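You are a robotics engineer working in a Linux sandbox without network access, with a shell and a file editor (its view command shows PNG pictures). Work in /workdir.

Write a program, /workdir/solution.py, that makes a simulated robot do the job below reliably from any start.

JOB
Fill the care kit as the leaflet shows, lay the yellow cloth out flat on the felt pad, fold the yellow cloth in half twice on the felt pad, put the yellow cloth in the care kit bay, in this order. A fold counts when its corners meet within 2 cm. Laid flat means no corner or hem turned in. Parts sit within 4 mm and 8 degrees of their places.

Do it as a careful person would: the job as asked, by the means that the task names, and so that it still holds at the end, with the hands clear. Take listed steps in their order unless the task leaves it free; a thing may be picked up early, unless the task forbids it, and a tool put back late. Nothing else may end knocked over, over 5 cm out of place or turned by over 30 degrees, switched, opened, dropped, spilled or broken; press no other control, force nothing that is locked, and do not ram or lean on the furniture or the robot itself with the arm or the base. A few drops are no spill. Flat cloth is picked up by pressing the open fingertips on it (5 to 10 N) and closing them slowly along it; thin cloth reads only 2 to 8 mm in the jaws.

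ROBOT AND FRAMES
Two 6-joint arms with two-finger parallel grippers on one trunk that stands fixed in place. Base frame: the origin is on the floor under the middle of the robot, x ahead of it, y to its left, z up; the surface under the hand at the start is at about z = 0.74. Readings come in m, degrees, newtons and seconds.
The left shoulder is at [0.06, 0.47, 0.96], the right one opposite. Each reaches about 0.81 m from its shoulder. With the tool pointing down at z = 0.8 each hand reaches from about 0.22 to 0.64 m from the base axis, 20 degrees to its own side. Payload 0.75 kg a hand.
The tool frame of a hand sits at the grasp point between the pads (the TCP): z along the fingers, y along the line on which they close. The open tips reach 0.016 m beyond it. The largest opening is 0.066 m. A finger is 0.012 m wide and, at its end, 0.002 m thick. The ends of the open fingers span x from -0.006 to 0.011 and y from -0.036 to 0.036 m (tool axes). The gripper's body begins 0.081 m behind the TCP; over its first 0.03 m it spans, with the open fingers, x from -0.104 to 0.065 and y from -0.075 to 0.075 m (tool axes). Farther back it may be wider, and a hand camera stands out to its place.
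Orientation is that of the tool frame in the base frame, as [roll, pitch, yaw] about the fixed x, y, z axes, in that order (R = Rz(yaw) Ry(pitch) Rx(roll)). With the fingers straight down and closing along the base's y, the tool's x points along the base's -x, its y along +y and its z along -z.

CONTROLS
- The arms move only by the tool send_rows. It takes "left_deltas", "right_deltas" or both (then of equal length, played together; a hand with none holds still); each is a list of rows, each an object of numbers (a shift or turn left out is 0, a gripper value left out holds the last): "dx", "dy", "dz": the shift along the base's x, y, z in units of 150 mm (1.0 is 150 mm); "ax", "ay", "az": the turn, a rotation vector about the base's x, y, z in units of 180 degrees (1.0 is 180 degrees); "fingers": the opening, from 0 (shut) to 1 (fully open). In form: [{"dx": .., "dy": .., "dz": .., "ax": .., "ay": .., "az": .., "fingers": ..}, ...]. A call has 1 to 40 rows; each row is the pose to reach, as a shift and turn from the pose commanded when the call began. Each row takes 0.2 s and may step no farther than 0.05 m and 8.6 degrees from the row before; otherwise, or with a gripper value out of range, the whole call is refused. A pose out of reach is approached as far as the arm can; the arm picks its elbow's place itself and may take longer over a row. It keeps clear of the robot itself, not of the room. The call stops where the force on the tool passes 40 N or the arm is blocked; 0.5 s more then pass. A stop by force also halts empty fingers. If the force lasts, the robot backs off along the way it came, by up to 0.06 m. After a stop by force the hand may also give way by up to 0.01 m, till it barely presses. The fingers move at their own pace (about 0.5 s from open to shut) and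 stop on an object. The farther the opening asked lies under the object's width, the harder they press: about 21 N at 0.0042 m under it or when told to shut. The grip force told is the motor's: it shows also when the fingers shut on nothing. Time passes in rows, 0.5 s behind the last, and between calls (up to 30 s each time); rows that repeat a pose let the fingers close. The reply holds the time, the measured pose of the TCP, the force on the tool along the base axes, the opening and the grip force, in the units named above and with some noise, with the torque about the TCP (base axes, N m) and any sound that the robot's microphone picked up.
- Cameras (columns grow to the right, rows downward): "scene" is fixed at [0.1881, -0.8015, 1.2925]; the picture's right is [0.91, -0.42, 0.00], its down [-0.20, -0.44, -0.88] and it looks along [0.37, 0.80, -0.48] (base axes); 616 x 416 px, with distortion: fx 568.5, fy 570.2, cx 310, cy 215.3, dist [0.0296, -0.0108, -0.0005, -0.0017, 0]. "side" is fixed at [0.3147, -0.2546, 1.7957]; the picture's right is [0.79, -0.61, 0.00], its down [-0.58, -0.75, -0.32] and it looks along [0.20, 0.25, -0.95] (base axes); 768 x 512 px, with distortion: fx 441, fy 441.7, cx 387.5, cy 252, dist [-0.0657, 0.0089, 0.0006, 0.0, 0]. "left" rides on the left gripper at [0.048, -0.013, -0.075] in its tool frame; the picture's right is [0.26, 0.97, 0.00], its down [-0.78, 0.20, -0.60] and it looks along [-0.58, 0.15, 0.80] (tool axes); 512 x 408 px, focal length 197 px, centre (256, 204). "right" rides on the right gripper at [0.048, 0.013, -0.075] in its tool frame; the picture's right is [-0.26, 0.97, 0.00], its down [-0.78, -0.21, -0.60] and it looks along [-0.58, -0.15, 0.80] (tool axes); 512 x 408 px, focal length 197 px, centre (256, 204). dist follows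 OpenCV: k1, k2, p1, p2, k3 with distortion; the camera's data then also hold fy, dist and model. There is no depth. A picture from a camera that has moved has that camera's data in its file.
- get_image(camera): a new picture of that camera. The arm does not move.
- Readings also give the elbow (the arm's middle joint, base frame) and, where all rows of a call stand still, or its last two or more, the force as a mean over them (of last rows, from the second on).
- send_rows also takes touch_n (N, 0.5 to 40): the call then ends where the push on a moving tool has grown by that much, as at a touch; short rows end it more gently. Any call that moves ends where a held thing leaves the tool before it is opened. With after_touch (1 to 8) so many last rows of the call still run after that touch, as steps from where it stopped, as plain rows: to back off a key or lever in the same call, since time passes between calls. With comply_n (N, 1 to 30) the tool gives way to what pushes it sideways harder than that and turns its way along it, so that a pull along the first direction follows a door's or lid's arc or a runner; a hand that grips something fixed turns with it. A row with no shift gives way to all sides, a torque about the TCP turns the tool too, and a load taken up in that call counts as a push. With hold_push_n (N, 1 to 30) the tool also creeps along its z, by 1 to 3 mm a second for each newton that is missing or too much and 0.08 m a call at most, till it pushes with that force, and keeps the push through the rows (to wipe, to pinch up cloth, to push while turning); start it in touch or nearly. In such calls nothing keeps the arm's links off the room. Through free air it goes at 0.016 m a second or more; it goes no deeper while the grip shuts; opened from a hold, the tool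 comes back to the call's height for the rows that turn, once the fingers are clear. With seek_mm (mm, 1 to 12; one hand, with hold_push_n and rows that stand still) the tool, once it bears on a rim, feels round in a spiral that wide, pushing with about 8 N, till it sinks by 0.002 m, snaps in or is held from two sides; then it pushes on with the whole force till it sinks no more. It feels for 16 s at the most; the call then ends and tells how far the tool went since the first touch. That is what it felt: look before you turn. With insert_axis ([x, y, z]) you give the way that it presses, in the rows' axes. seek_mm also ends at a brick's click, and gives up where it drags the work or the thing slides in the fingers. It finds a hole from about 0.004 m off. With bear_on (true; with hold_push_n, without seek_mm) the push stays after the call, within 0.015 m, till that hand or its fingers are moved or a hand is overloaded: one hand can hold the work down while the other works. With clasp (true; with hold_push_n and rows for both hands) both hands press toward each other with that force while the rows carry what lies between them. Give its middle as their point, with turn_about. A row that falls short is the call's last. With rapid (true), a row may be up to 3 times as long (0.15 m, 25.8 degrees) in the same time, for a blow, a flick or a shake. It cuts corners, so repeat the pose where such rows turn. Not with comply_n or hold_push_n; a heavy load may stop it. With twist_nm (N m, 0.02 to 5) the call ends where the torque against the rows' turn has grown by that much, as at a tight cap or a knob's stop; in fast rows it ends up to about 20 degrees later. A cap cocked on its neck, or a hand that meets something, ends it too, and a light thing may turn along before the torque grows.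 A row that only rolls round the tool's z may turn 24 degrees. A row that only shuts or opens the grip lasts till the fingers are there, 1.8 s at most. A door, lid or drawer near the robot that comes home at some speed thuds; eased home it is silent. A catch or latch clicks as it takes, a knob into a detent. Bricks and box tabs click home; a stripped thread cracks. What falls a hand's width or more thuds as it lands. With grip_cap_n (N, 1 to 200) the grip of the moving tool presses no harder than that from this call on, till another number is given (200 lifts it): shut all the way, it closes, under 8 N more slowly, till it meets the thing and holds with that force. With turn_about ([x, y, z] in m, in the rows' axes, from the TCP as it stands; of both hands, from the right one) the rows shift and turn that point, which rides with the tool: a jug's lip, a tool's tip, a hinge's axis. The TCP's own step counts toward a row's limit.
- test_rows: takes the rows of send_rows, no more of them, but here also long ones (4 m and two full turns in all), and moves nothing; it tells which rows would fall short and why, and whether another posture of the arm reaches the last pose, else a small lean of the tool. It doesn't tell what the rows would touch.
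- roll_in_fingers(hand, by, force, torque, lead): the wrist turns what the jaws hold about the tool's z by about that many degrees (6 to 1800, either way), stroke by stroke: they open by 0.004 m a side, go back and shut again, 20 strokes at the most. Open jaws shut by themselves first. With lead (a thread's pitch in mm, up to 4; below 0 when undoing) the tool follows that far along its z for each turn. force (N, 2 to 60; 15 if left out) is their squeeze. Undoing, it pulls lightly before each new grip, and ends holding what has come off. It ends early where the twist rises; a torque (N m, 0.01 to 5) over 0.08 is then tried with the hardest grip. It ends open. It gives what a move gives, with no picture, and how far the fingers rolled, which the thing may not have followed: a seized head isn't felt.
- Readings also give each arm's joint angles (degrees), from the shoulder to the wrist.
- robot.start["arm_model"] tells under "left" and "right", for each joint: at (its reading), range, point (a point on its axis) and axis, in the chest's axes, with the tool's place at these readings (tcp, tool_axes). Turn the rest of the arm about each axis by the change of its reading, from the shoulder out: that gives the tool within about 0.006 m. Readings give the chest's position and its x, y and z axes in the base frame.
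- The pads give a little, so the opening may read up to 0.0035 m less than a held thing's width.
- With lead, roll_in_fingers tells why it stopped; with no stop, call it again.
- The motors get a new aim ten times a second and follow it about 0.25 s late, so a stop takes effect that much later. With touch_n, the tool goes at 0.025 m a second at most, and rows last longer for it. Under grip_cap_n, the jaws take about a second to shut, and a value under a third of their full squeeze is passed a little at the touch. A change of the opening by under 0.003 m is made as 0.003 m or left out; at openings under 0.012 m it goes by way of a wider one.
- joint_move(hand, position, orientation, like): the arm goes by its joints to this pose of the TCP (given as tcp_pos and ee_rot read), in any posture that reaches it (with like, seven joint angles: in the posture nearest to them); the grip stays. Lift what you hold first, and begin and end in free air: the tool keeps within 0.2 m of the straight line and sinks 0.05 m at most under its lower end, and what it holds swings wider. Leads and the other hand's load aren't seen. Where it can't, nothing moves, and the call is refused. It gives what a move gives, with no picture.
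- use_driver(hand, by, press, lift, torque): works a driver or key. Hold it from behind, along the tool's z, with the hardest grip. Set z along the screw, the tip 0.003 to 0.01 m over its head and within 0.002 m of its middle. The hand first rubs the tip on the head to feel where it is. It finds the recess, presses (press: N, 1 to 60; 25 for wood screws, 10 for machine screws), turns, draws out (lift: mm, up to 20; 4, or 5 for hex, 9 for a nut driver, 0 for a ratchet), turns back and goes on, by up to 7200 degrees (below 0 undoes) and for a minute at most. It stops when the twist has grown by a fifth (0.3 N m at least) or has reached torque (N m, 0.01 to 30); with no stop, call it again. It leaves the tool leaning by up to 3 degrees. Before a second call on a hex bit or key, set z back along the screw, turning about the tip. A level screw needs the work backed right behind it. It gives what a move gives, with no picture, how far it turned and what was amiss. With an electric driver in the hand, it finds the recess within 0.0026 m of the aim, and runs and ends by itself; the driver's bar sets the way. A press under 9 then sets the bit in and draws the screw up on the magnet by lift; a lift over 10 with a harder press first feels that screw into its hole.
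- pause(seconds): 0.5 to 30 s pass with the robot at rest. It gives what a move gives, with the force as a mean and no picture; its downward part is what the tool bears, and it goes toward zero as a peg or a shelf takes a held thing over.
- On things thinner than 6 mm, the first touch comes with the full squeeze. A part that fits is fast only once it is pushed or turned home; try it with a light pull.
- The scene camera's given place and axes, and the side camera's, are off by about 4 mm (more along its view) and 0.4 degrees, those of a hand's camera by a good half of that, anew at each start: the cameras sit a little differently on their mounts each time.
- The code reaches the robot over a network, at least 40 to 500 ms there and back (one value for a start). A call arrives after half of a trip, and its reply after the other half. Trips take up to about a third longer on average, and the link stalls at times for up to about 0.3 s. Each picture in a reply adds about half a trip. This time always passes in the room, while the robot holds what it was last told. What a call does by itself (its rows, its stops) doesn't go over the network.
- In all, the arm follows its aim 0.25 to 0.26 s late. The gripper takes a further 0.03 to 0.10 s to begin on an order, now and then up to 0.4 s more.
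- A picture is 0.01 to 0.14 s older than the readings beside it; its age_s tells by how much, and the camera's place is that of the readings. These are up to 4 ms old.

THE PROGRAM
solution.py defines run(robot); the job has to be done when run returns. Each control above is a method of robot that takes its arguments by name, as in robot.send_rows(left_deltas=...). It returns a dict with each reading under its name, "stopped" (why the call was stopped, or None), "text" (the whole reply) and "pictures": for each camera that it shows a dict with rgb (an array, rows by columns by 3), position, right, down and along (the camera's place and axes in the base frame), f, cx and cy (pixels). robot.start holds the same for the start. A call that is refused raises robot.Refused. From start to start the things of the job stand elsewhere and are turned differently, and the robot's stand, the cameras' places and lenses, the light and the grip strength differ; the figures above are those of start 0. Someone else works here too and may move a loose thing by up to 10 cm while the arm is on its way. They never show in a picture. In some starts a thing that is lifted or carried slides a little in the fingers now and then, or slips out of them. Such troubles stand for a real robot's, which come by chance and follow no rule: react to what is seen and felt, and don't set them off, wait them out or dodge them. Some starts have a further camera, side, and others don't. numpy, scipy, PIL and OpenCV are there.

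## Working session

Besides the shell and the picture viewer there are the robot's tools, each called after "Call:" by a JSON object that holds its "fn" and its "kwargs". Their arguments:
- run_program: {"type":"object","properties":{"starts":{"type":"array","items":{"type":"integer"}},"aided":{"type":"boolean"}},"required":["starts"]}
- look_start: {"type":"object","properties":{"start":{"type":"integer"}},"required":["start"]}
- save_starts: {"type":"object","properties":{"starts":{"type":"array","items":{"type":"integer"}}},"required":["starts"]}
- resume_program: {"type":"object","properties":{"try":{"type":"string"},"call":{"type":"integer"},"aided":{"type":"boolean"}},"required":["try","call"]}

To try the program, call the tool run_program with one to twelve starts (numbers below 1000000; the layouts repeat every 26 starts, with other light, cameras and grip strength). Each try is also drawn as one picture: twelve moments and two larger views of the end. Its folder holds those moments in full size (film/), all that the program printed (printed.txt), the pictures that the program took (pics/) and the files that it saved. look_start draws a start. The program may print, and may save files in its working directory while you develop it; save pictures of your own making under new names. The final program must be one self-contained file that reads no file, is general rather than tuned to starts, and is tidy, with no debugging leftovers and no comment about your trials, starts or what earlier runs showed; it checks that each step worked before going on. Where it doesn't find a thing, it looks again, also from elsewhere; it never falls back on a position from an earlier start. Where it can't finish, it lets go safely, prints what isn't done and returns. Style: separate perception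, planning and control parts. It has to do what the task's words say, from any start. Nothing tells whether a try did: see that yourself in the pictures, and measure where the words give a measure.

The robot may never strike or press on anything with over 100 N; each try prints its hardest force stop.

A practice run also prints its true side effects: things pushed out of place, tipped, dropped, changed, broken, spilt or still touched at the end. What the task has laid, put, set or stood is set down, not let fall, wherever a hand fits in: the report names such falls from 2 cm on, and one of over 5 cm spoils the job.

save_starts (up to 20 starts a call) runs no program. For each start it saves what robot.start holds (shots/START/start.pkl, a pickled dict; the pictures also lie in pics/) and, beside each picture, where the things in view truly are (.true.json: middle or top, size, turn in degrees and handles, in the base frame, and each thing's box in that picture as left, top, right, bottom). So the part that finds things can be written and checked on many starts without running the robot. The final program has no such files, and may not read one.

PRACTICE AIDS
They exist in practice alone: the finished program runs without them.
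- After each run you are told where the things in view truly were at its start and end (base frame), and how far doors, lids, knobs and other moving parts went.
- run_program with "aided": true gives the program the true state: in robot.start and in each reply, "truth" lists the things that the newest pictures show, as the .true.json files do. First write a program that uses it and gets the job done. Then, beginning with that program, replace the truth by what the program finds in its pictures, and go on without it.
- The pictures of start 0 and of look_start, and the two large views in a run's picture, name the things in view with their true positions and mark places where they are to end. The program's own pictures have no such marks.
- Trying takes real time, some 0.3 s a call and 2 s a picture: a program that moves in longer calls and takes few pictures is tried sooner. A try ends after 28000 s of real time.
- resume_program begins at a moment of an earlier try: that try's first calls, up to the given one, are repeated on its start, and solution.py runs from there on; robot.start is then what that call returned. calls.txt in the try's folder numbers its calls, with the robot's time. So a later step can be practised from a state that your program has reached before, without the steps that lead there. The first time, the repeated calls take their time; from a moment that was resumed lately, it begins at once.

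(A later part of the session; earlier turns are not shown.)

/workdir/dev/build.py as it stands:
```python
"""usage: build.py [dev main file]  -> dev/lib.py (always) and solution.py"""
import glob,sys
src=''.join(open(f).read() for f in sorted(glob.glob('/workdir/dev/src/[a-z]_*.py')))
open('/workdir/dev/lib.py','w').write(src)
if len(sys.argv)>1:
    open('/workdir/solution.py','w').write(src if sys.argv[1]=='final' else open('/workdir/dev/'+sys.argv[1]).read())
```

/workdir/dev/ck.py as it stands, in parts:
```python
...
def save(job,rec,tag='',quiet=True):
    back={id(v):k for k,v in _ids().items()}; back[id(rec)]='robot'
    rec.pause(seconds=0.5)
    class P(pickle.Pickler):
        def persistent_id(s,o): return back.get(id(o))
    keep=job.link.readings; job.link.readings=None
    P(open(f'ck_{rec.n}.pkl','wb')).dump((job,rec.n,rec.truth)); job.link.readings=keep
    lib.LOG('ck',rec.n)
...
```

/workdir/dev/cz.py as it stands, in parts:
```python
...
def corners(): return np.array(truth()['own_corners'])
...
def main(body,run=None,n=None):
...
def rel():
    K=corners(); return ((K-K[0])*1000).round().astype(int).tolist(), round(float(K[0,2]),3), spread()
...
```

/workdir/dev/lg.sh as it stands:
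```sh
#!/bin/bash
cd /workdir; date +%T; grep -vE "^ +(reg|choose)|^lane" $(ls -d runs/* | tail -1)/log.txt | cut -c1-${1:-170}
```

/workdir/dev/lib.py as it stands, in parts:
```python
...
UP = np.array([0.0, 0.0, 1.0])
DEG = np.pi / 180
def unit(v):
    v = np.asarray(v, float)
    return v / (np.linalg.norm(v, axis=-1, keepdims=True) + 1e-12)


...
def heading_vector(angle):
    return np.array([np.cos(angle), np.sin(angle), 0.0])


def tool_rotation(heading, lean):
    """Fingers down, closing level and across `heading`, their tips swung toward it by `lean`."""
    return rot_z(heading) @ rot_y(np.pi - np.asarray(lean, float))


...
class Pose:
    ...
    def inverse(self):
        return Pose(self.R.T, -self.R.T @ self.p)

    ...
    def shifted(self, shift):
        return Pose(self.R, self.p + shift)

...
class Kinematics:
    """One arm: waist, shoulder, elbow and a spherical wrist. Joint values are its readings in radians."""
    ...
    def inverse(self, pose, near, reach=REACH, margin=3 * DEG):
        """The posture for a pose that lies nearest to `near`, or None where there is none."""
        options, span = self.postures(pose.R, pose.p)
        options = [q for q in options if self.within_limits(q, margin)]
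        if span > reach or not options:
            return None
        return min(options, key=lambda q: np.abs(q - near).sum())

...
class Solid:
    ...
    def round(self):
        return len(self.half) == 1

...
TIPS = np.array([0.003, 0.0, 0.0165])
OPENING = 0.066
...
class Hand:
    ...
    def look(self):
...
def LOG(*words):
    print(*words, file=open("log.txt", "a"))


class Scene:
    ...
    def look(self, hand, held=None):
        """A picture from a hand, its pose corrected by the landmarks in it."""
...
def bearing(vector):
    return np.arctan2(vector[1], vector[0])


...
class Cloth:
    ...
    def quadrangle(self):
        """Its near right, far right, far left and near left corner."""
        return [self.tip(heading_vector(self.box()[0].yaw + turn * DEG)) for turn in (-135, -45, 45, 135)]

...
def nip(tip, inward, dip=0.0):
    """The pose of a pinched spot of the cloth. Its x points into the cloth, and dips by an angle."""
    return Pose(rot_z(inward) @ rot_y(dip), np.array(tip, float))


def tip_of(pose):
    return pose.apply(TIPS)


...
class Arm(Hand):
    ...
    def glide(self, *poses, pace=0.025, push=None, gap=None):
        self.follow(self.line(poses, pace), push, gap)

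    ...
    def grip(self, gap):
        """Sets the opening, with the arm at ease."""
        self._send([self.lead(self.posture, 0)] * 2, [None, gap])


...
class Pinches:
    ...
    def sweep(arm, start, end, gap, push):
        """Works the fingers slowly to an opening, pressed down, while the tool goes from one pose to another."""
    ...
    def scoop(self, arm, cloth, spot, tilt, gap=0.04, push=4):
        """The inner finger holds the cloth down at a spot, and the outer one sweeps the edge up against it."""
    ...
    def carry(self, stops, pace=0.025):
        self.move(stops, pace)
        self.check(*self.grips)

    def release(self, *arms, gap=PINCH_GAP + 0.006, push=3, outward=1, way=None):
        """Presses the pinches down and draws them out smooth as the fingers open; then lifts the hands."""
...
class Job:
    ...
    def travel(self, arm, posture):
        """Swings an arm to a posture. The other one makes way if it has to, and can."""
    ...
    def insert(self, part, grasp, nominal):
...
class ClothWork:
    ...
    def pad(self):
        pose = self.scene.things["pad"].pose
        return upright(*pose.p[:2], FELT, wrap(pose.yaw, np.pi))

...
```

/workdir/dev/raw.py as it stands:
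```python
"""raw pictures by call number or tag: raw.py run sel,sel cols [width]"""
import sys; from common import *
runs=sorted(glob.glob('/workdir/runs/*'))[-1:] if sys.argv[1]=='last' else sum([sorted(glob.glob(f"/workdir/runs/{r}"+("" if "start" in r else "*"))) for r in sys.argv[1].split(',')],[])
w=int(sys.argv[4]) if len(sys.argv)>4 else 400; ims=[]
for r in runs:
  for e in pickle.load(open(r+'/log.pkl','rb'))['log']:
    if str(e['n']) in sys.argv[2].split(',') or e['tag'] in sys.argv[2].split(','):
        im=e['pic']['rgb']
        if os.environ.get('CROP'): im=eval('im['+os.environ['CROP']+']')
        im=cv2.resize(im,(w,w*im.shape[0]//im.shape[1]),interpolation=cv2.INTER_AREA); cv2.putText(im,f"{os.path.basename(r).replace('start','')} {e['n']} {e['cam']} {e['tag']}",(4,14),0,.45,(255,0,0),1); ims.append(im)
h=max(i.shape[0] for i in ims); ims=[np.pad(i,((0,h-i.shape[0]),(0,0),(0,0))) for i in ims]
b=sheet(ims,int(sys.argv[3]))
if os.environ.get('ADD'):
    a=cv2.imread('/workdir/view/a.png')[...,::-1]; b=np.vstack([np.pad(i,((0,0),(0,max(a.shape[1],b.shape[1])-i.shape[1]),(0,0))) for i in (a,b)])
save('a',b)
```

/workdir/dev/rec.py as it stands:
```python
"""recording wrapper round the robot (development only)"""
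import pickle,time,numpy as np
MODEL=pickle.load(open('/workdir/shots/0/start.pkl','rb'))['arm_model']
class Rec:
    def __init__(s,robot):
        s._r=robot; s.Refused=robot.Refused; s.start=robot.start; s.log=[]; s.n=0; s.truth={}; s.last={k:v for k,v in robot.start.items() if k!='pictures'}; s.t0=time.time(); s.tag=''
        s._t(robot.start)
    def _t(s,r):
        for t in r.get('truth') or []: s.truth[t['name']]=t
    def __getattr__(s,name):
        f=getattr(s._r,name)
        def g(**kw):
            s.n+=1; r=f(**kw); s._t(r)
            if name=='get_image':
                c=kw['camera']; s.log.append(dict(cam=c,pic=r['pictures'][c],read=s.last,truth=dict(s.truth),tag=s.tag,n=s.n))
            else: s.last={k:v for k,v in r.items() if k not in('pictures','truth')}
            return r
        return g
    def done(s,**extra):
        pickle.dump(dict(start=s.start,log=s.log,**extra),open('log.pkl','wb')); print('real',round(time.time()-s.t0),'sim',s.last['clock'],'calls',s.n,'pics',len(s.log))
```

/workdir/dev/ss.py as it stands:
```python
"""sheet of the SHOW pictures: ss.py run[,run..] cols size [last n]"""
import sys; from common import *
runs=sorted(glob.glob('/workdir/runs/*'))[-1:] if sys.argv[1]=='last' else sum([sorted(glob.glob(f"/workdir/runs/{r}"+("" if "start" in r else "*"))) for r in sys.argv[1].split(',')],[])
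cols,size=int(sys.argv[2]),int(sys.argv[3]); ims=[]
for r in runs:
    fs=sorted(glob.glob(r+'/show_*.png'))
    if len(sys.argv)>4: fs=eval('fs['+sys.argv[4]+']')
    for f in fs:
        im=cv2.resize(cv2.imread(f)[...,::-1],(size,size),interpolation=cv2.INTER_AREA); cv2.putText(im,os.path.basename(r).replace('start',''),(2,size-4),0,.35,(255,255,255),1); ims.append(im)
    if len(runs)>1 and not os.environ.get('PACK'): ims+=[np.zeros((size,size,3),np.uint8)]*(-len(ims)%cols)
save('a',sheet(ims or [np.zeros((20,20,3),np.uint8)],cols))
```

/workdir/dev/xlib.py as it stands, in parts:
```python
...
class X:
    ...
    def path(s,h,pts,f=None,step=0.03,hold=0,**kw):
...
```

Call:
{"fn": "resume_program", "kwargs": {"try": "081_start0", "call": 170, "aided": true}}

```text
start 0: the program ran to its end; ended at 365 s after 39 calls; force stops 0; side effects: none; picture: runs/087_start0/film.png
truly, at the start (base frame, m): care kit tray middle [0.501, -0.112, 0.753], turned -95.0 degrees; small oil bottle middle [0.746, -0.207, 0.783], turned -114.0 degrees; beeswax tin middle [0.707, -0.355, 0.752], turned -89.0 degrees; round wax dauber middle [0.672, -0.287, 0.776], turned -94.0 degrees; cork rubbing block middle [0.628, -0.389, 0.756], turned -110.0 degrees; cream filler stick middle [0.456, -0.35, 0.774], turned -77.0 degrees; orange filler stick middle [0.485, -0.291, 0.774], turned -77.0 degrees; red filler stick middle [0.496, -0.34, 0.774], turned -77.0 degrees; black filler stick middle [0.444, -0.301, 0.774], turned -77.0 degrees; yellow cloth middle [0.54, 0.24, 0.763], its own corners [[0.505, 0.229, 0.744], [0.56, 0.159, 0.744], [0.48, 0.21, 0.769], [0.612, 0.332, 0.748]], 20% lying open; felt pad top [0.555, 0.215, 0.743], turned -90.0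 degrees; care kit bay top [0.448, -0.107, 0.746], turned -95.0 degrees; wax stick block middle [0.47, -0.32, 0.749], turned -77.0 degrees
truly, at the end (base frame, m): care kit tray middle [0.501, -0.112, 0.753], turned -95.0 degrees; small oil bottle middle [0.746, -0.207, 0.783], turned -114.0 degrees; beeswax tin middle [0.707, -0.355, 0.752], turned -89.0 degrees; round wax dauber middle [0.672, -0.287, 0.776], turned -94.0 degrees; cork rubbing block middle [0.628, -0.389, 0.756], turned -110.0 degrees; cream filler stick middle [0.456, -0.35, 0.774], turned -77.0 degrees; orange filler stick middle [0.485, -0.291, 0.774], turned -77.0 degrees; red filler stick middle [0.496, -0.34, 0.774], turned -77.0 degrees; black filler stick middle [0.444, -0.301, 0.774], turned -77.0 degrees; yellow cloth middle [0.48, 0.175, 0.747], its own corners [[0.557, 0.305, 0.744], [0.527, 0.029, 0.744], [0.499, 0.052, 0.778], [0.499, 0.303, 0.749]], 47% lying open; felt pad top [0.555, 0.215, 0.743], turned -90.0 degrees; care kit bay top [0.448, -0.107, 0.746], turned -95.0 degrees; wax stick block middle [0.47, -0.32, 0.749], turned -77.0 degrees; leaflet middle [0.859, 0.066, 0.873], turned -88.0 degrees
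real 88 sim 365.3 calls 209 pics 13
```

```bash
cd /workdir; dev/lg.sh; python dev/ss.py last 4 370 -1:; ADD=1 python dev/raw.py last back,mid,low 4 370
```

```text
02:24:59
  pressed [-0.4  0.7  1. ]
  scoop right [-1.9  1.   1.8] gap 0.0024
([[0, 0, 0], [-27, -276, 0], [-267, -253, 13], [-272, -1, 9]], 0.744, [241, 252, 272, 277, 368, 368])
  pressed [-1.5 -0.1  0.1]
  scoop left [-0.2 -1.8  1. ] gap 0.0024
([[0, 0, 0], [-27, -276, 0], [-266, -252, 13], [-243, -10, 2]], 0.744, [241, 243, 243, 277, 343, 367])
moved [[-118.0, -5.0, 0.0], [-120.0, -6.0, 0.0], [-126.0, 2.0, 8.0], [-125.0, 5.0, 11.0]] [-0.125  0.003 -0.   ]
moved [[-1.0, -1.0, 0.0], [0.0, 0.0, 0.0], [154.0, -8.0, 74.0], [155.0, -4.0, 80.0]]
low ([[0, 0, 0], [-29, -277, 0], [-56, -253, 20], [-30, -4, 14]], 0.744, [33, 41, 250, 260, 273, 279])
rel ([[0, 0, 0], [-30, -276, 0], [-58, -253, 34], [-58, -2, 5]], 0.744, [50, 58, 253, 262, 275, 278]) [[2.0, -1.0, 0.0], [1.0, 0.0, 0.0], [218.0, -9.0, 13.0], [194.0, -3.
ck 209
```

View /workdir/view/a.png

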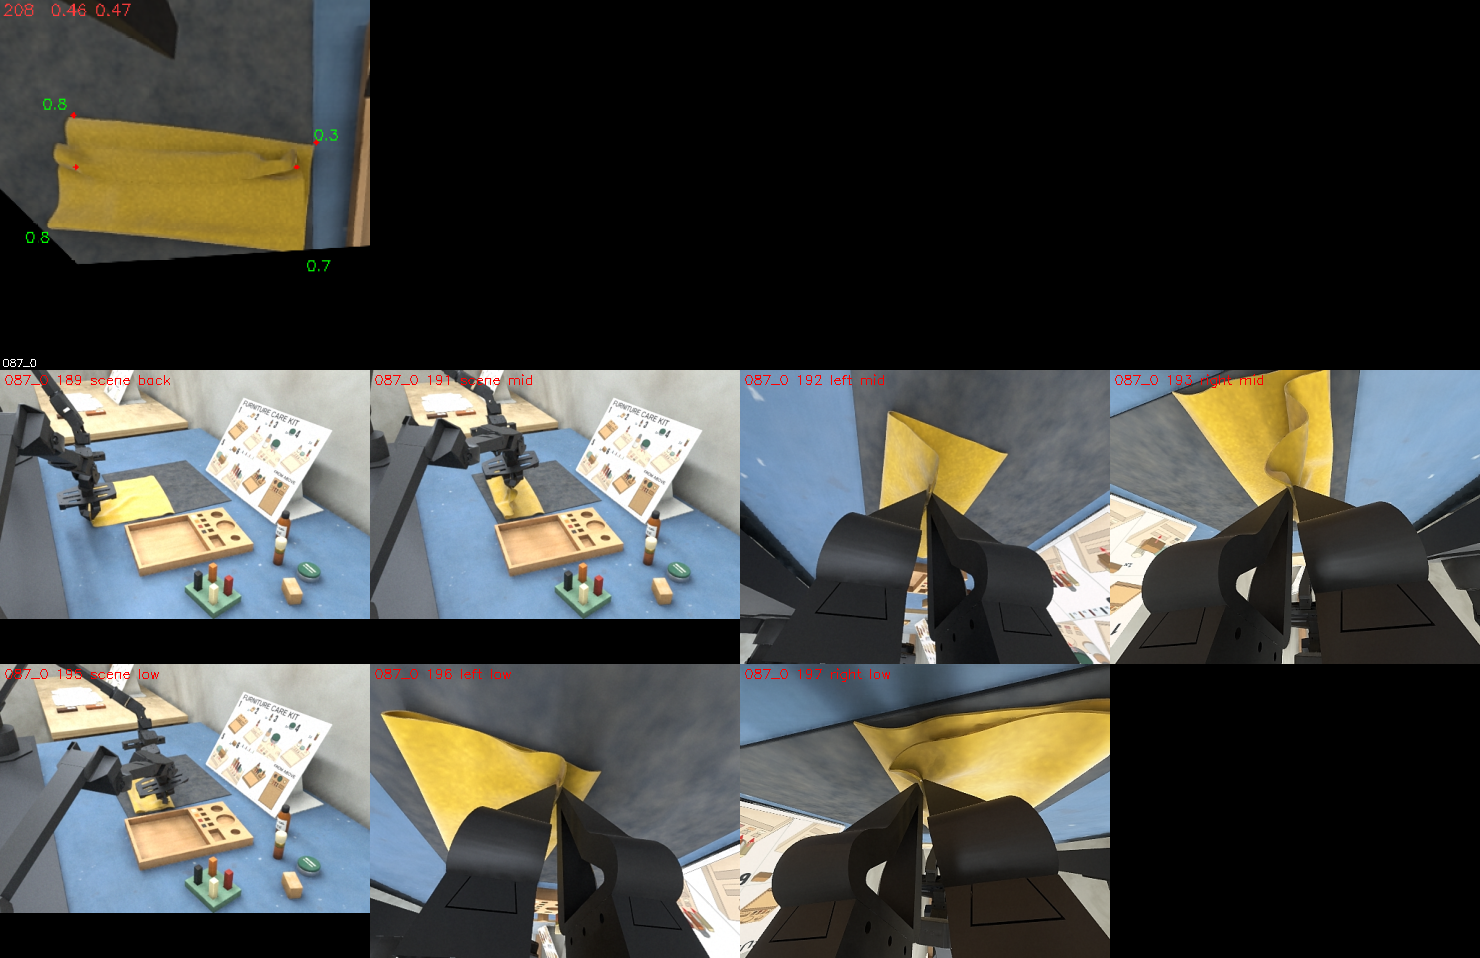

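```bash
cd /workdir/dev; cat > m_d2.py <<'E'
import sys; sys.path.insert(0,'/workdir/dev')
from cz import *
def snap(r,tag,*cams):
    r.tag=tag
    for c in cams or ['scene']: r.get_image(camera=c)
    r.tag=''
def body(J,W,r):
    H=W.hands; G=J.scene.ground
    c=W.look(W.pad.p,.4); a,b,cc,d=[k.point for k in c.quadrangle()]
    way=unit(b-a+cc-d); u=np.cross(UP,way); yaw=bearing(way)
    S={J.right:nip(G(a+u*.018+way*.02),yaw),J.left:nip(G(d-u*.018+way*.02),yaw)}
    for arm in S: H.scoop(arm,c,S[arm],1.3*DEG); LOG(rel()); snap(r,'sc',arm.hand)
    K0=corners(); back=-way*.125
    m=(S[J.right].p+S[J.left].p)/2; S={J.right:nip(m-u*.125,yaw),J.left:nip(m+u*.125,yaw)}
    H.carry([{k:s.shifted(UP*.012) for k,s in S.items()},{k:s.shifted(back+UP*.012) for k,s in S.items()}],pace=.02)
    LOG('moved',((corners()-K0)*1000).round().tolist(),back.round(3)); K0=corners()
    m=(b+cc)/2+back*.95-way*.021
    E={J.right:G(m-u*.125),J.left:G(m+u*.125)}
    def stops(path): return [{k:nip(S[k].p+back+(E[k]-S[k].p-back)*t+UP*h,yaw,dip*DEG) for k in S} for t,h,dip in path]
    H.carry(stops([(.04,.04,0),(.25,.085,0),(.5,.10,0),(.7,.09,0)]))
    snap(r,'mid','left','right')
    H.carry(stops([(.9,.05,0),(1,.025,0),(1,.007,0)]),pace=.015)
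    snap(r,'low','left','right'); LOG('low',rel()); ck.save(J,r)
    for arm in J.arms:
        p=arm.pose; LOG(' tip',((tip_of(p)-E[arm])*1000).round(1))
        p=p.shifted(E[arm]+UP*.006-tip_of(p))
        H.sweep(arm,p,p.shifted(way*.02),.025,0)
        LOG('open',rel()[0],((tip_of(arm.pose)-E[arm])*1000).round(1)); snap(r,'open',arm.hand)
        try: arm.glide(p.shifted(way*.045+UP*.002),pace=.012)
        except Mishap as e: LOG(e)
        LOG('swept',rel()[0],((tip_of(arm.pose)-E[arm])*1000).round(1)); snap(r,'swept',arm.hand)
    H.release(*J.arms,gap=.03,push=0); LOG('rel',rel())
    c=W.look(G((a+cc)/2-way*.05),.3)
run=main(body,'081_start0',170)
E
python build.py m_d2.py
```

```text
(no output)
```

Call:
{"fn": "resume_program", "kwargs": {"try": "081_start0", "call": 170, "aided": true}}

```text
start 0: the program ran to its end; ended at 355 s after 32 calls; force stops 0; side effects: ck cloth is still touched; picture: runs/088_start0/film.png
truly, at the start (base frame, m): care kit tray middle [0.501, -0.112, 0.753], turned -95.0 degrees; small oil bottle middle [0.746, -0.207, 0.783], turned -114.0 degrees; beeswax tin middle [0.707, -0.355, 0.752], turned -89.0 degrees; round wax dauber middle [0.672, -0.287, 0.776], turned -94.0 degrees; cork rubbing block middle [0.628, -0.389, 0.756], turned -110.0 degrees; cream filler stick middle [0.456, -0.35, 0.774], turned -77.0 degrees; orange filler stick middle [0.485, -0.291, 0.774], turned -77.0 degrees; red filler stick middle [0.496, -0.34, 0.774], turned -77.0 degrees; black filler stick middle [0.444, -0.301, 0.774], turned -77.0 degrees; yellow cloth middle [0.54, 0.24, 0.763], its own corners [[0.505, 0.229, 0.744], [0.56, 0.159, 0.744], [0.48, 0.21, 0.769], [0.612, 0.332, 0.748]], 20%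 lying open; felt pad top [0.555, 0.215, 0.743], turned -90.0 degrees; care kit bay top [0.448, -0.107, 0.746], turned -95.0 degrees; wax stick block middle [0.47, -0.32, 0.749], turned -77.0 degrees
truly, at the end (base frame, m): care kit tray middle [0.501, -0.112, 0.753], turned -95.0 degrees; small oil bottle middle [0.746, -0.207, 0.783], turned -114.0 degrees; beeswax tin middle [0.707, -0.355, 0.752], turned -89.0 degrees; round wax dauber middle [0.672, -0.287, 0.776], turned -94.0 degrees; cork rubbing block middle [0.628, -0.389, 0.756], turned -110.0 degrees; cream filler stick middle [0.456, -0.35, 0.774], turned -77.0 degrees; orange filler stick middle [0.485, -0.291, 0.774], turned -77.0 degrees; red filler stick middle [0.496, -0.34, 0.774], turned -77.0 degrees; black filler stick middle [0.444, -0.301, 0.774], turned -77.0 degrees; yellow cloth middle [0.484, 0.189, 0.747], its own corners [[0.543, 0.333, 0.744], [0.551, 0.056, 0.744], [0.519, 0.046, 0.747], [0.555, 0.299, 0.757]], 48% lying open; felt pad top [0.555, 0.215, 0.743], turned -90.0 degrees; care kit bay top [0.448, -0.107, 0.746], turned -95.0 degrees; leaflet middle [0.859, 0.066, 0.873], turned -88.0 degrees; wax stick block middle [0.47, -0.32, 0.749], turned -77.0 degrees
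Traceback (most recent call last):
  File "/workdir/dev/cz.py", line 45, in run_
    try: body(J,J.W,r)
         ~~~~^^^^^^^^^
  File "solution.py", line 27, in body
    H.sweep(arm,p,p.shifted(way*.02),.025,0)
    ~~~~~~~^^^^^^^^^^^^^^^^^^^^^^^^^^^^^^^^^
  File "/workdir/dev/lib.py", line 1879, in sweep
    raise Mishap("the cloth is out of reach")
lib.Mishap: the cloth is out of reach

real 79 sim 355.2 calls 202 pics 12
```

```bash
cd /workdir; dev/lg.sh; python dev/ss.py last 5 300 -1:; ADD=1 CROP=0:260,90:420 python dev/raw.py last sc,mid,low,open,swept 5 300
```

```text
02:28:01
  pressed [-0.5  0.8  0.9]
  scoop right [-4.   3.7  2. ] gap 0.0022
([[0, 0, 0], [-27, -277, 0], [-268, -252, 0], [-270, -3, 12]], 0.744, [242, 249, 270, 278, 366, 368])
  pressed [-1.3 -0.1 -0.5]
  scoop left [ 0.4 -1.6  0.2] gap 0.0022
([[0, 0, 0], [-26, -278, 0], [-266, -253, 0], [-243, -16, 13]], 0.744, [238, 241, 244, 279, 340, 367])
moved [[-129.0, 17.0, 0.0], [-97.0, 18.0, 0.0], [-117.0, -8.0, 13.0], [-134.0, 13.0, 10.0]] [-0.125  0.003 -0.   ]
low ([[0, 0, 0], [8, -277, 0], [-24, -287, 1], [-18, -25, 19]], 0.744, [34, 36, 254, 263, 277, 288])
ck 197
 tip [-1.2 -0.2  6. ]
open [[0, 0, 0], [8, -277, 0], [-24, -287, 2], [-4, -25, 21]] [20.4 -0.9  6.4]
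swept [[0, 0, 0], [8, -277, 0], [-24, -287, 2], [12, -34, 13]] [45.5 -0.2  8.4]
 tip [-2.9  0.9  5.8]
ck 202
```

View /workdir/view/a.png

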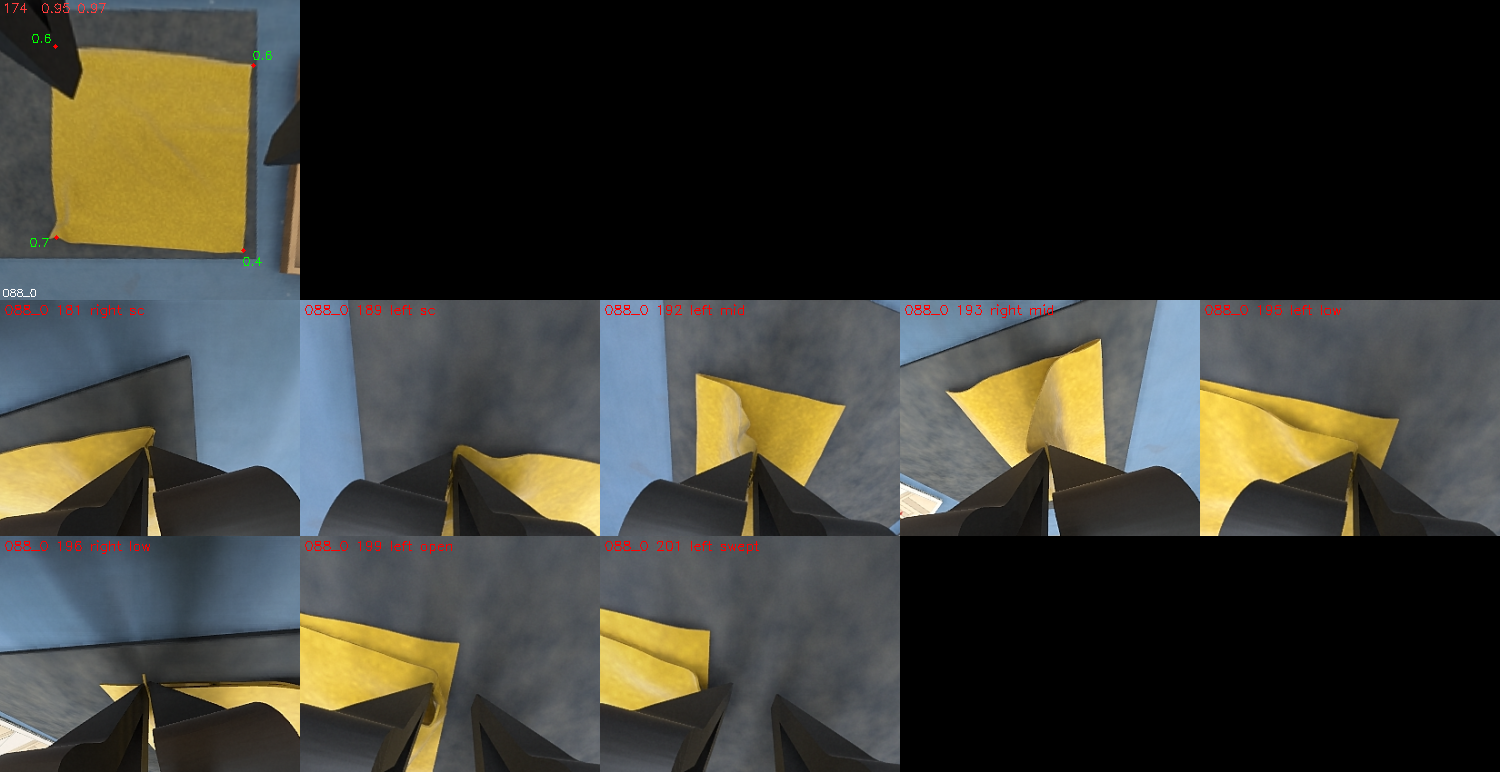

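```bash
cd /workdir/dev; cat > m_d3.py <<'E'
import sys; sys.path.insert(0,'/workdir/dev')
from cz import *
SHARE=.45
PATH=[(.02,.02,10),(.10,.04,35),(.3,.05,50),(.5,.05,50),(.7,.05,50),(.9,.045,50),(1,.035,45),(1,.012,35)]
def snap(r,tag,*cams):
    r.tag=tag
    for c in cams or ['scene']: r.get_image(camera=c)
    r.tag=''
def body(J,W,r):
    H=W.hands; G=J.scene.ground; L=J.left
    c=W.look(W.pad.p-[.1,.03,0],.36); LOG(rel())
    near,far,fg,ng=[k.point for k in c.quadrangle()]
    way=unit(ng-near); start=G(near+SHARE*(far-near)+way*.02); end=G(ng+unit(fg-ng)*SHARE*np.linalg.norm(far-near)-way*.021)
    H.scoop(L,c,nip(start,bearing(way)),1.3*DEG); LOG(rel()[0])
    pose=Pose(tool_rotation(35*DEG,25*DEG),np.array([.335,.10,.87])); J.travel(J.right,J.right.kin.inverse(pose,Kinematics.EASY,reach=.604))
    snap(r,'w','right')
    for t,h,dip in PATH:
        H.carry([{L:nip(start+(end-start)*t+UP*h,bearing(way),dip*DEG)}]); snap(r,'w','right')
    LOG('low',rel())
    H.release(L,gap=.03,outward=-1); LOG('rel',rel()); snap(r,'w','right')
    c=W.look(G(end-way*.05),.25)
run=main(body,'082_start0',205)
E
python build.py m_d3.py
```

```text
(no output)
```

Call:
{"fn": "resume_program", "kwargs": {"try": "082_start0", "call": 205, "aided": true}}

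```text
start 0: the program ran to its end; ended at 386 s after 12 calls; force stops 0; side effects: ck cloth is still touched; picture: runs/089_start0/film.png
truly, at the start (base frame, m): care kit tray middle [0.501, -0.112, 0.753], turned -95.0 degrees; small oil bottle middle [0.746, -0.207, 0.783], turned -114.0 degrees; beeswax tin middle [0.707, -0.355, 0.752], turned -89.0 degrees; round wax dauber middle [0.672, -0.287, 0.776], turned -94.0 degrees; cork rubbing block middle [0.628, -0.389, 0.756], turned -110.0 degrees; cream filler stick middle [0.456, -0.35, 0.774], turned -77.0 degrees; orange filler stick middle [0.485, -0.291, 0.774], turned -77.0 degrees; red filler stick middle [0.496, -0.34, 0.774], turned -77.0 degrees; black filler stick middle [0.444, -0.301, 0.774], turned -77.0 degrees; yellow cloth middle [0.54, 0.24, 0.763], its own corners [[0.505, 0.229, 0.744], [0.56, 0.159, 0.744], [0.48, 0.21, 0.769], [0.612, 0.332, 0.748]], 20% lying open; felt pad top [0.555, 0.215, 0.743], turned -90.0 degrees; care kit bay top [0.448, -0.107, 0.746], turned -95.0 degrees; wax stick block middle [0.47, -0.32, 0.749], turned -77.0 degrees
truly, at the end (base frame, m): care kit tray middle [0.501, -0.112, 0.753], turned -95.0 degrees; small oil bottle middle [0.746, -0.207, 0.783], turned -114.0 degrees; beeswax tin middle [0.707, -0.355, 0.752], turned -89.0 degrees; round wax dauber middle [0.672, -0.287, 0.776], turned -94.0 degrees; cork rubbing block middle [0.628, -0.389, 0.756], turned -110.0 degrees; cream filler stick middle [0.456, -0.35, 0.774], turned -77.0 degrees; orange filler stick middle [0.485, -0.291, 0.774], turned -77.0 degrees; red filler stick middle [0.496, -0.34, 0.774], turned -77.0 degrees; black filler stick middle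 [0.444, -0.301, 0.774], turned -77.0 degrees; yellow cloth middle [0.48, 0.198, 0.746], its own corners [[0.41, 0.331, 0.75], [0.435, 0.058, 0.758], [0.434, 0.06, 0.76], [0.403, 0.326, 0.753]], 47% lying open; felt pad top [0.555, 0.215, 0.743], turned -90.0 degrees; care kit bay top [0.448, -0.107, 0.746], turned -95.0 degrees; wax stick block middle [0.47, -0.32, 0.749], turned -77.0 degrees; leaflet middle [0.859, 0.066, 0.873], turned -88.0 degrees
l_rotation(35*DEG,25*DEG),np.array([.335,.10,.87])); J.travel(J.right,J.right.kin.inverse(pose,Kinematics.EASY,reach=.604))
                                                                      ~~~~~~~~^^^^^^^^^^^^^^^^^^^^^^^^^^^^^^^^^^^^^^^^^^^^^^^^^^^^^^^^^^^^^^
  File "/workdir/dev/lib.py", line 2027, in travel
    arm.swing(stop)
    ~~~~~~~~~^^^^^^
  File "/workdir/dev/lib.py", line 1754, in swing
    raise Interrupted(stopped)
lib.Interrupted: refused: it found no way there; nothing moved

real 18 sim 386.3 calls 217 pics 3
```

```bash
cd /workdir; dev/lg.sh; python dev/ss.py last 5 300; ADD=1 CROP=40:300,90:420 python dev/raw.py last w 5 300
```

```text
02:31:22
([[0, 0, 0], [26, -274, 10], [30, -274, 7], [-8, -4, 3]], 0.749, [5, 9, 272, 273, 275, 276])
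  pressed [-1.1 -0.3  1.3]
  scoop left [-1.1 -2.9  3.7] gap 0.0028
[[0, 0, 0], [25, -273, 8], [24, -271, 10], [-7, -5, 3]]
ck 217Traceback (most recent call last):
  File "/workdir/dev/raw.py", line 11, in <module>
    h=max(i.shape[0] for i in ims); ims=[np.pad(i,((0,h-i.shape[0]),(0,0),(0,0))) for i in ims]
ValueError: max() iterable argument is empty
```

View /workdir/view/a.png

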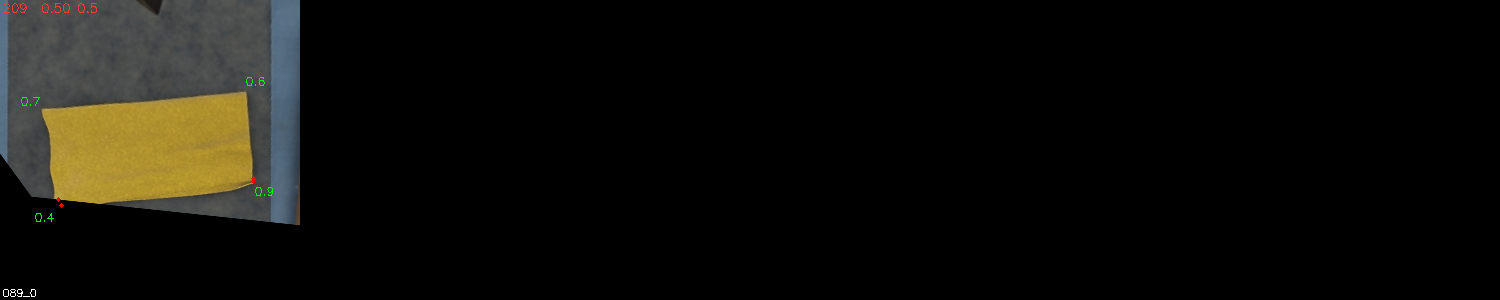

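```bash
cd /workdir/dev; sed -i 's/tool_rotation(35\*DEG,25\*DEG),np.array(\[.335,.10,.87\])/tool_rotation(35*DEG,38*DEG),np.array([.29,.05,.84])/' m_d3.py; python build.py m_d3.py
```

```text
(no output)
```

Call:
{"fn": "resume_program", "kwargs": {"try": "082_start0", "call": 205, "aided": true}}

```text
start 0: the program ran to its end; ended at 412 s after 37 calls; force stops 0; side effects: none; picture: runs/090_start0/film.png
truly, at the start (base frame, m): care kit tray middle [0.501, -0.112, 0.753], turned -95.0 degrees; small oil bottle middle [0.746, -0.207, 0.783], turned -114.0 degrees; beeswax tin middle [0.707, -0.355, 0.752], turned -89.0 degrees; round wax dauber middle [0.672, -0.287, 0.776], turned -94.0 degrees; cork rubbing block middle [0.628, -0.389, 0.756], turned -110.0 degrees; cream filler stick middle [0.456, -0.35, 0.774], turned -77.0 degrees; orange filler stick middle [0.485, -0.291, 0.774], turned -77.0 degrees; red filler stick middle [0.496, -0.34, 0.774], turned -77.0 degrees; black filler stick middle [0.444, -0.301, 0.774], turned -77.0 degrees; yellow cloth middle [0.54, 0.24, 0.763], its own corners [[0.505, 0.229, 0.744], [0.56, 0.159, 0.744], [0.48, 0.21, 0.769], [0.612, 0.332, 0.748]], 20% lying open; felt pad top [0.555, 0.215, 0.743], turned -90.0 degrees; care kit bay top [0.448, -0.107, 0.746], turned -95.0 degrees; wax stick block middle [0.47, -0.32, 0.749], turned -77.0 degrees
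truly, at the end (base frame, m): care kit tray middle [0.501, -0.112, 0.753], turned -95.0 degrees; small oil bottle middle [0.746, -0.207, 0.783], turned -114.0 degrees; beeswax tin middle [0.707, -0.355, 0.752], turned -89.0 degrees; round wax dauber middle [0.672, -0.287, 0.776], turned -94.0 degrees; cork rubbing block middle [0.628, -0.389, 0.756], turned -110.0 degrees; cream filler stick middle [0.456, -0.35, 0.774], turned -77.0 degrees; orange filler stick middle [0.485, -0.291, 0.774], turned -77.0 degrees; red filler stick middle [0.496, -0.34, 0.774], turned -77.0 degrees; black filler stick middle [0.444, -0.301, 0.774], turned -77.0 degrees; yellow cloth middle [0.466, 0.282, 0.749], its own corners [[0.405, 0.342, 0.744], [0.409, 0.331, 0.75], [0.401, 0.347, 0.747], [0.395, 0.34, 0.745]], 26% lying open; felt pad top [0.555, 0.215, 0.743], turned -90.0 degrees; care kit bay top [0.448, -0.107, 0.746], turned -95.0 degrees; wax stick block middle [0.47, -0.32, 0.749], turned -77.0 degrees; leaflet middle [0.859, 0.066, 0.873], turned -88.0 degrees
real 69 sim 411.6 calls 242 pics 14
```

```bash
cd /workdir; dev/lg.sh; python dev/ss.py last 5 300 -1:; ADD=1 CROP=40:260,110:400 python dev/raw.py last w 5 300
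```

```text
02:33:08
([[0, 0, 0], [26, -274, 10], [30, -274, 7], [-8, -4, 3]], 0.749, [5, 9, 272, 273, 275, 276])
  pressed [-0.9 -0.2  1.3]
  scoop left [ 1.6 -0.4  4. ] gap 0.0028
[[0, 0, 0], [31, -270, 16], [31, -267, 21], [-8, -5, 4]]
low ([[0, 0, 0], [10, -6, 6], [8, 11, 5], [-8, -3, 2]], 0.746, [9, 13, 14, 17, 19, 21])
rel ([[0, 0, 0], [4, -11, 6], [-4, 5, 3], [-10, -2, 1]], 0.744, [7, 9, 10, 13, 17, 18])
ck 242
```

View /workdir/view/a.png

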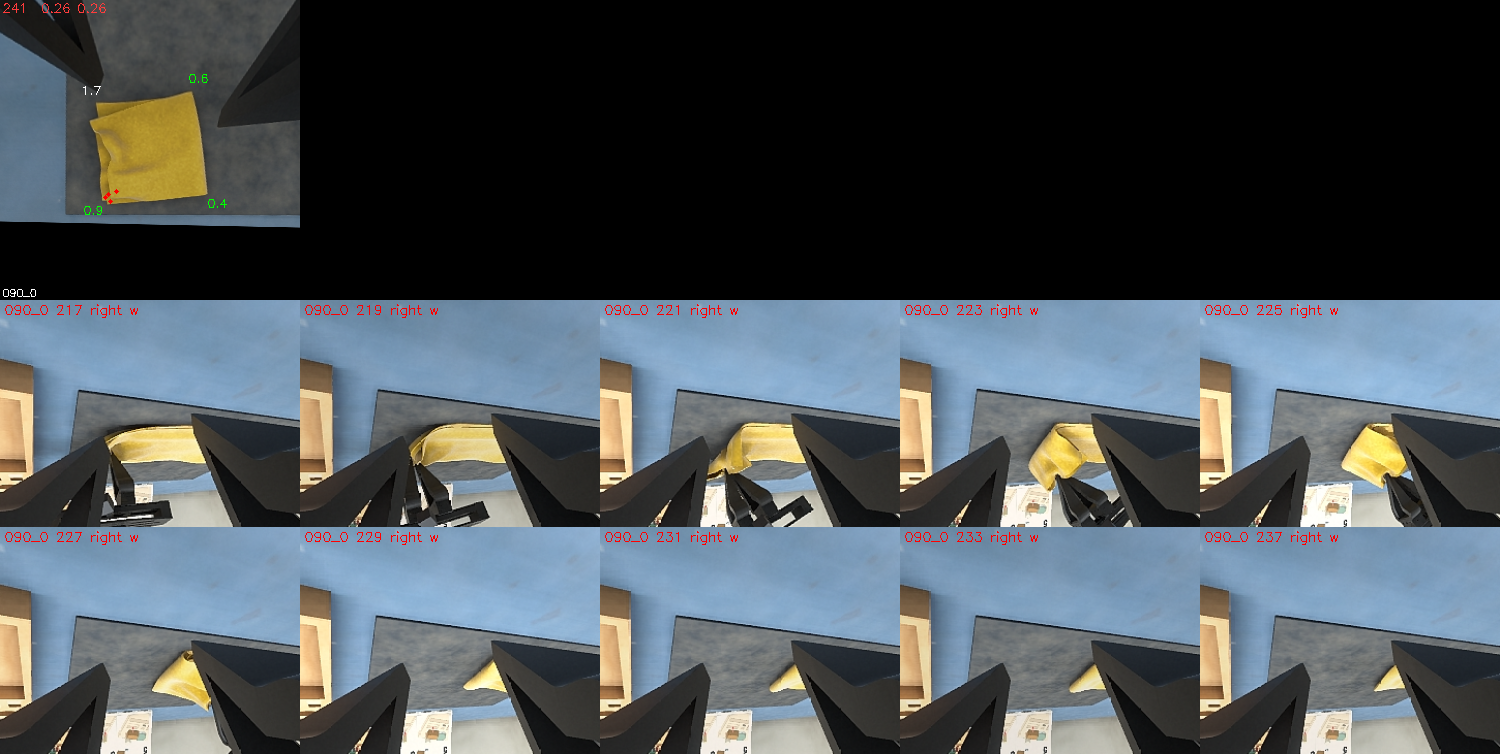

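```bash
cd /workdir/dev; cat > m_d4.py <<'E'
import sys; sys.path.insert(0,'/workdir/dev')
from cz import *
def body(J,W,r):
    L=J.left; K=corners().mean(0); r.tag='c'
    for yaw,lean,h,ahead in ((0,-15,.05,.03),(-45,0,.035,.02),(-45,30,.025,.0),(-90,0,.04,.02)):
        R=tool_rotation(yaw*DEG,lean*DEG); tip=K+heading_vector(yaw*DEG)*ahead+UP*h
        J.travel(L,L.kin.inverse(Pose(R,tip-R@TIPS),Kinematics.EASY)); L.grip(OPENING); J.scene.look(L)
run=main(body,'090_start0',242)
E
python build.py m_d4.py
```

```text
(no output)
```

Call:
{"fn": "resume_program", "kwargs": {"try": "090_start0", "call": 242, "aided": true}}

```text
start 0: the program ran to its end; ended at 425 s after 13 calls; force stops 0; side effects: none; picture: runs/091_start0/film.png
truly, at the start (base frame, m): care kit tray middle [0.501, -0.112, 0.753], turned -95.0 degrees; small oil bottle middle [0.746, -0.207, 0.783], turned -114.0 degrees; beeswax tin middle [0.707, -0.355, 0.752], turned -89.0 degrees; round wax dauber middle [0.672, -0.287, 0.776], turned -94.0 degrees; cork rubbing block middle [0.628, -0.389, 0.756], turned -110.0 degrees; cream filler stick middle [0.456, -0.35, 0.774], turned -77.0 degrees; orange filler stick middle [0.485, -0.291, 0.774], turned -77.0 degrees; red filler stick middle [0.496, -0.34, 0.774], turned -77.0 degrees; black filler stick middle [0.444, -0.301, 0.774], turned -77.0 degrees; yellow cloth middle [0.54, 0.24, 0.763], its own corners [[0.505, 0.229, 0.744], [0.56, 0.159, 0.744], [0.48, 0.21, 0.769], [0.612, 0.332, 0.748]], 20% lying open; felt pad top [0.555, 0.215, 0.743], turned -90.0 degrees; care kit bay top [0.448, -0.107, 0.746], turned -95.0 degrees; wax stick block middle [0.47, -0.32, 0.749], turned -77.0 degrees
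truly, at the end (base frame, m): care kit tray middle [0.501, -0.112, 0.753], turned -95.0 degrees; small oil bottle middle [0.746, -0.207, 0.783], turned -114.0 degrees; beeswax tin middle [0.707, -0.355, 0.752], turned -89.0 degrees; round wax dauber middle [0.672, -0.287, 0.776], turned -94.0 degrees; cork rubbing block middle [0.628, -0.389, 0.756], turned -110.0 degrees; cream filler stick middle [0.456, -0.35, 0.774], turned -77.0 degrees; orange filler stick middle [0.485, -0.291, 0.774], turned -77.0 degrees; red filler stick middle [0.496, -0.34, 0.774], turned -77.0 degrees; black filler stick middle [0.444, -0.301, 0.774], turned -77.0 degrees; yellow cloth middle [0.466, 0.282, 0.749], its own corners [[0.405, 0.342, 0.744], [0.408, 0.334, 0.749], [0.401, 0.346, 0.747], [0.395, 0.34, 0.745]], 26% lying open; felt pad top [0.555, 0.215, 0.743], turned -90.0 degrees; care kit bay top [0.448, -0.107, 0.746], turned -95.0 degrees; wax stick block middle [0.47, -0.32, 0.749], turned -77.0 degrees
real 14 sim 424.8 calls 255 pics 4
```

```bash
cd /workdir; dev/lg.sh; CROP=20:300,110:400 python dev/raw.py last c 4 380
```

```text
02:35:29
ck 255
```

View /workdir/view/a.png

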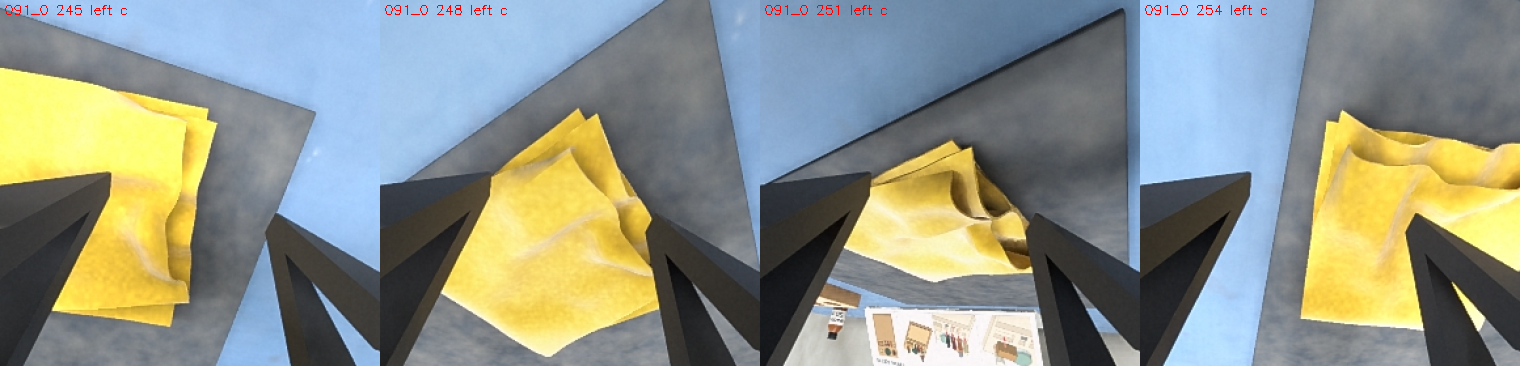

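```bash
cd /workdir; for s in 1 2 5 6 9 13; do echo == $s; grep -vE "^ +reg|^ +choose" runs/083_start$s/log.txt | sed -n '3,14p' | grep -E "pinch|lane|trails|MISHAP" | cut -c1-70 | tr '\n' ';'; echo; done; python dev/ss.py 083_start5,083_start6,083_start9,083_start13 6 240 :6; ls runs/083_start5/film | head -20
```

```text
== 1
  pinch left [-0.5 -1.5  2.7] gap 0.0012;lane [0.324 0.028 0.743] 80 0.0;  trails [ 0.024 -0.037 -0.   ];  pinch right [2.6 1.1 3.2] gap 0.0022;lane [0.314 0.017 0.743] 0 0.0;  pinch left [3.6 4.  2. ] gap 0.0025;
== 2
  pinch left [ 0.4 -0.9  3.3] gap 0.0032;lane [0.321 0.131 0.743] 80 0.0;  trails [ 0.03  -0.008 -0.   ];  pinch right [4.1 1.8 5.2] gap 0.0021;lane [0.311 0.12  0.743] 0 0.0;  pinch left [0.6 1.1 1.9] gap 0.0021;
== 5
  pinch left [ 0.7 -0.7  2.1] gap 0.0016;lane [0.324 0.073 0.743] 79 0.0;  trails [ 0.046 -0.038 -0.   ];  pinch right [4.2 0.2 5.2] gap 0.0026;lane [0.314 0.063 0.743] -1 0.0;  pinch left [3.2 2.9 2.4] gap 0.0029;
== 6
  pinch left [-0.3 -0.9  2.5] gap 0.002;lane [0.32  0.028 0.743] 80 0.0;  trails [ 0.033 -0.035 -0.   ];  pinch right [ 9.5 -1.4  6.8] gap 0.0;MISHAP the cloth is not in the fingers;
== 9
  pinch left [-0.1 -0.8  3.5] gap 0.002;lane [0.294 0.149 0.743] 80 2.0;  trails [ 0.03  -0.047 -0.   ];MISHAP the cloth is out of reach;
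== 13
  pinch left [ 0.5 -1.   0.7] gap 0.0011;lane [0.375 0.074 0.743] 80 0.0;  trails [ 0.022 -0.027  0.   ];  pinch right [4.4 1.4 6.6] gap 0.0019;lane [0.365 0.064 0.743] 0 0.0;  pinch left [1.3 2.6 1.3] gap 0.0024;
00_0s.png
01_32s.png
02_61s.png
03_96s.png
04_139s.png
05_175s.png
06_248s.png
07_309s.png
08_428s.png
09_590s.png
10_656s.png
11_745s.png
```

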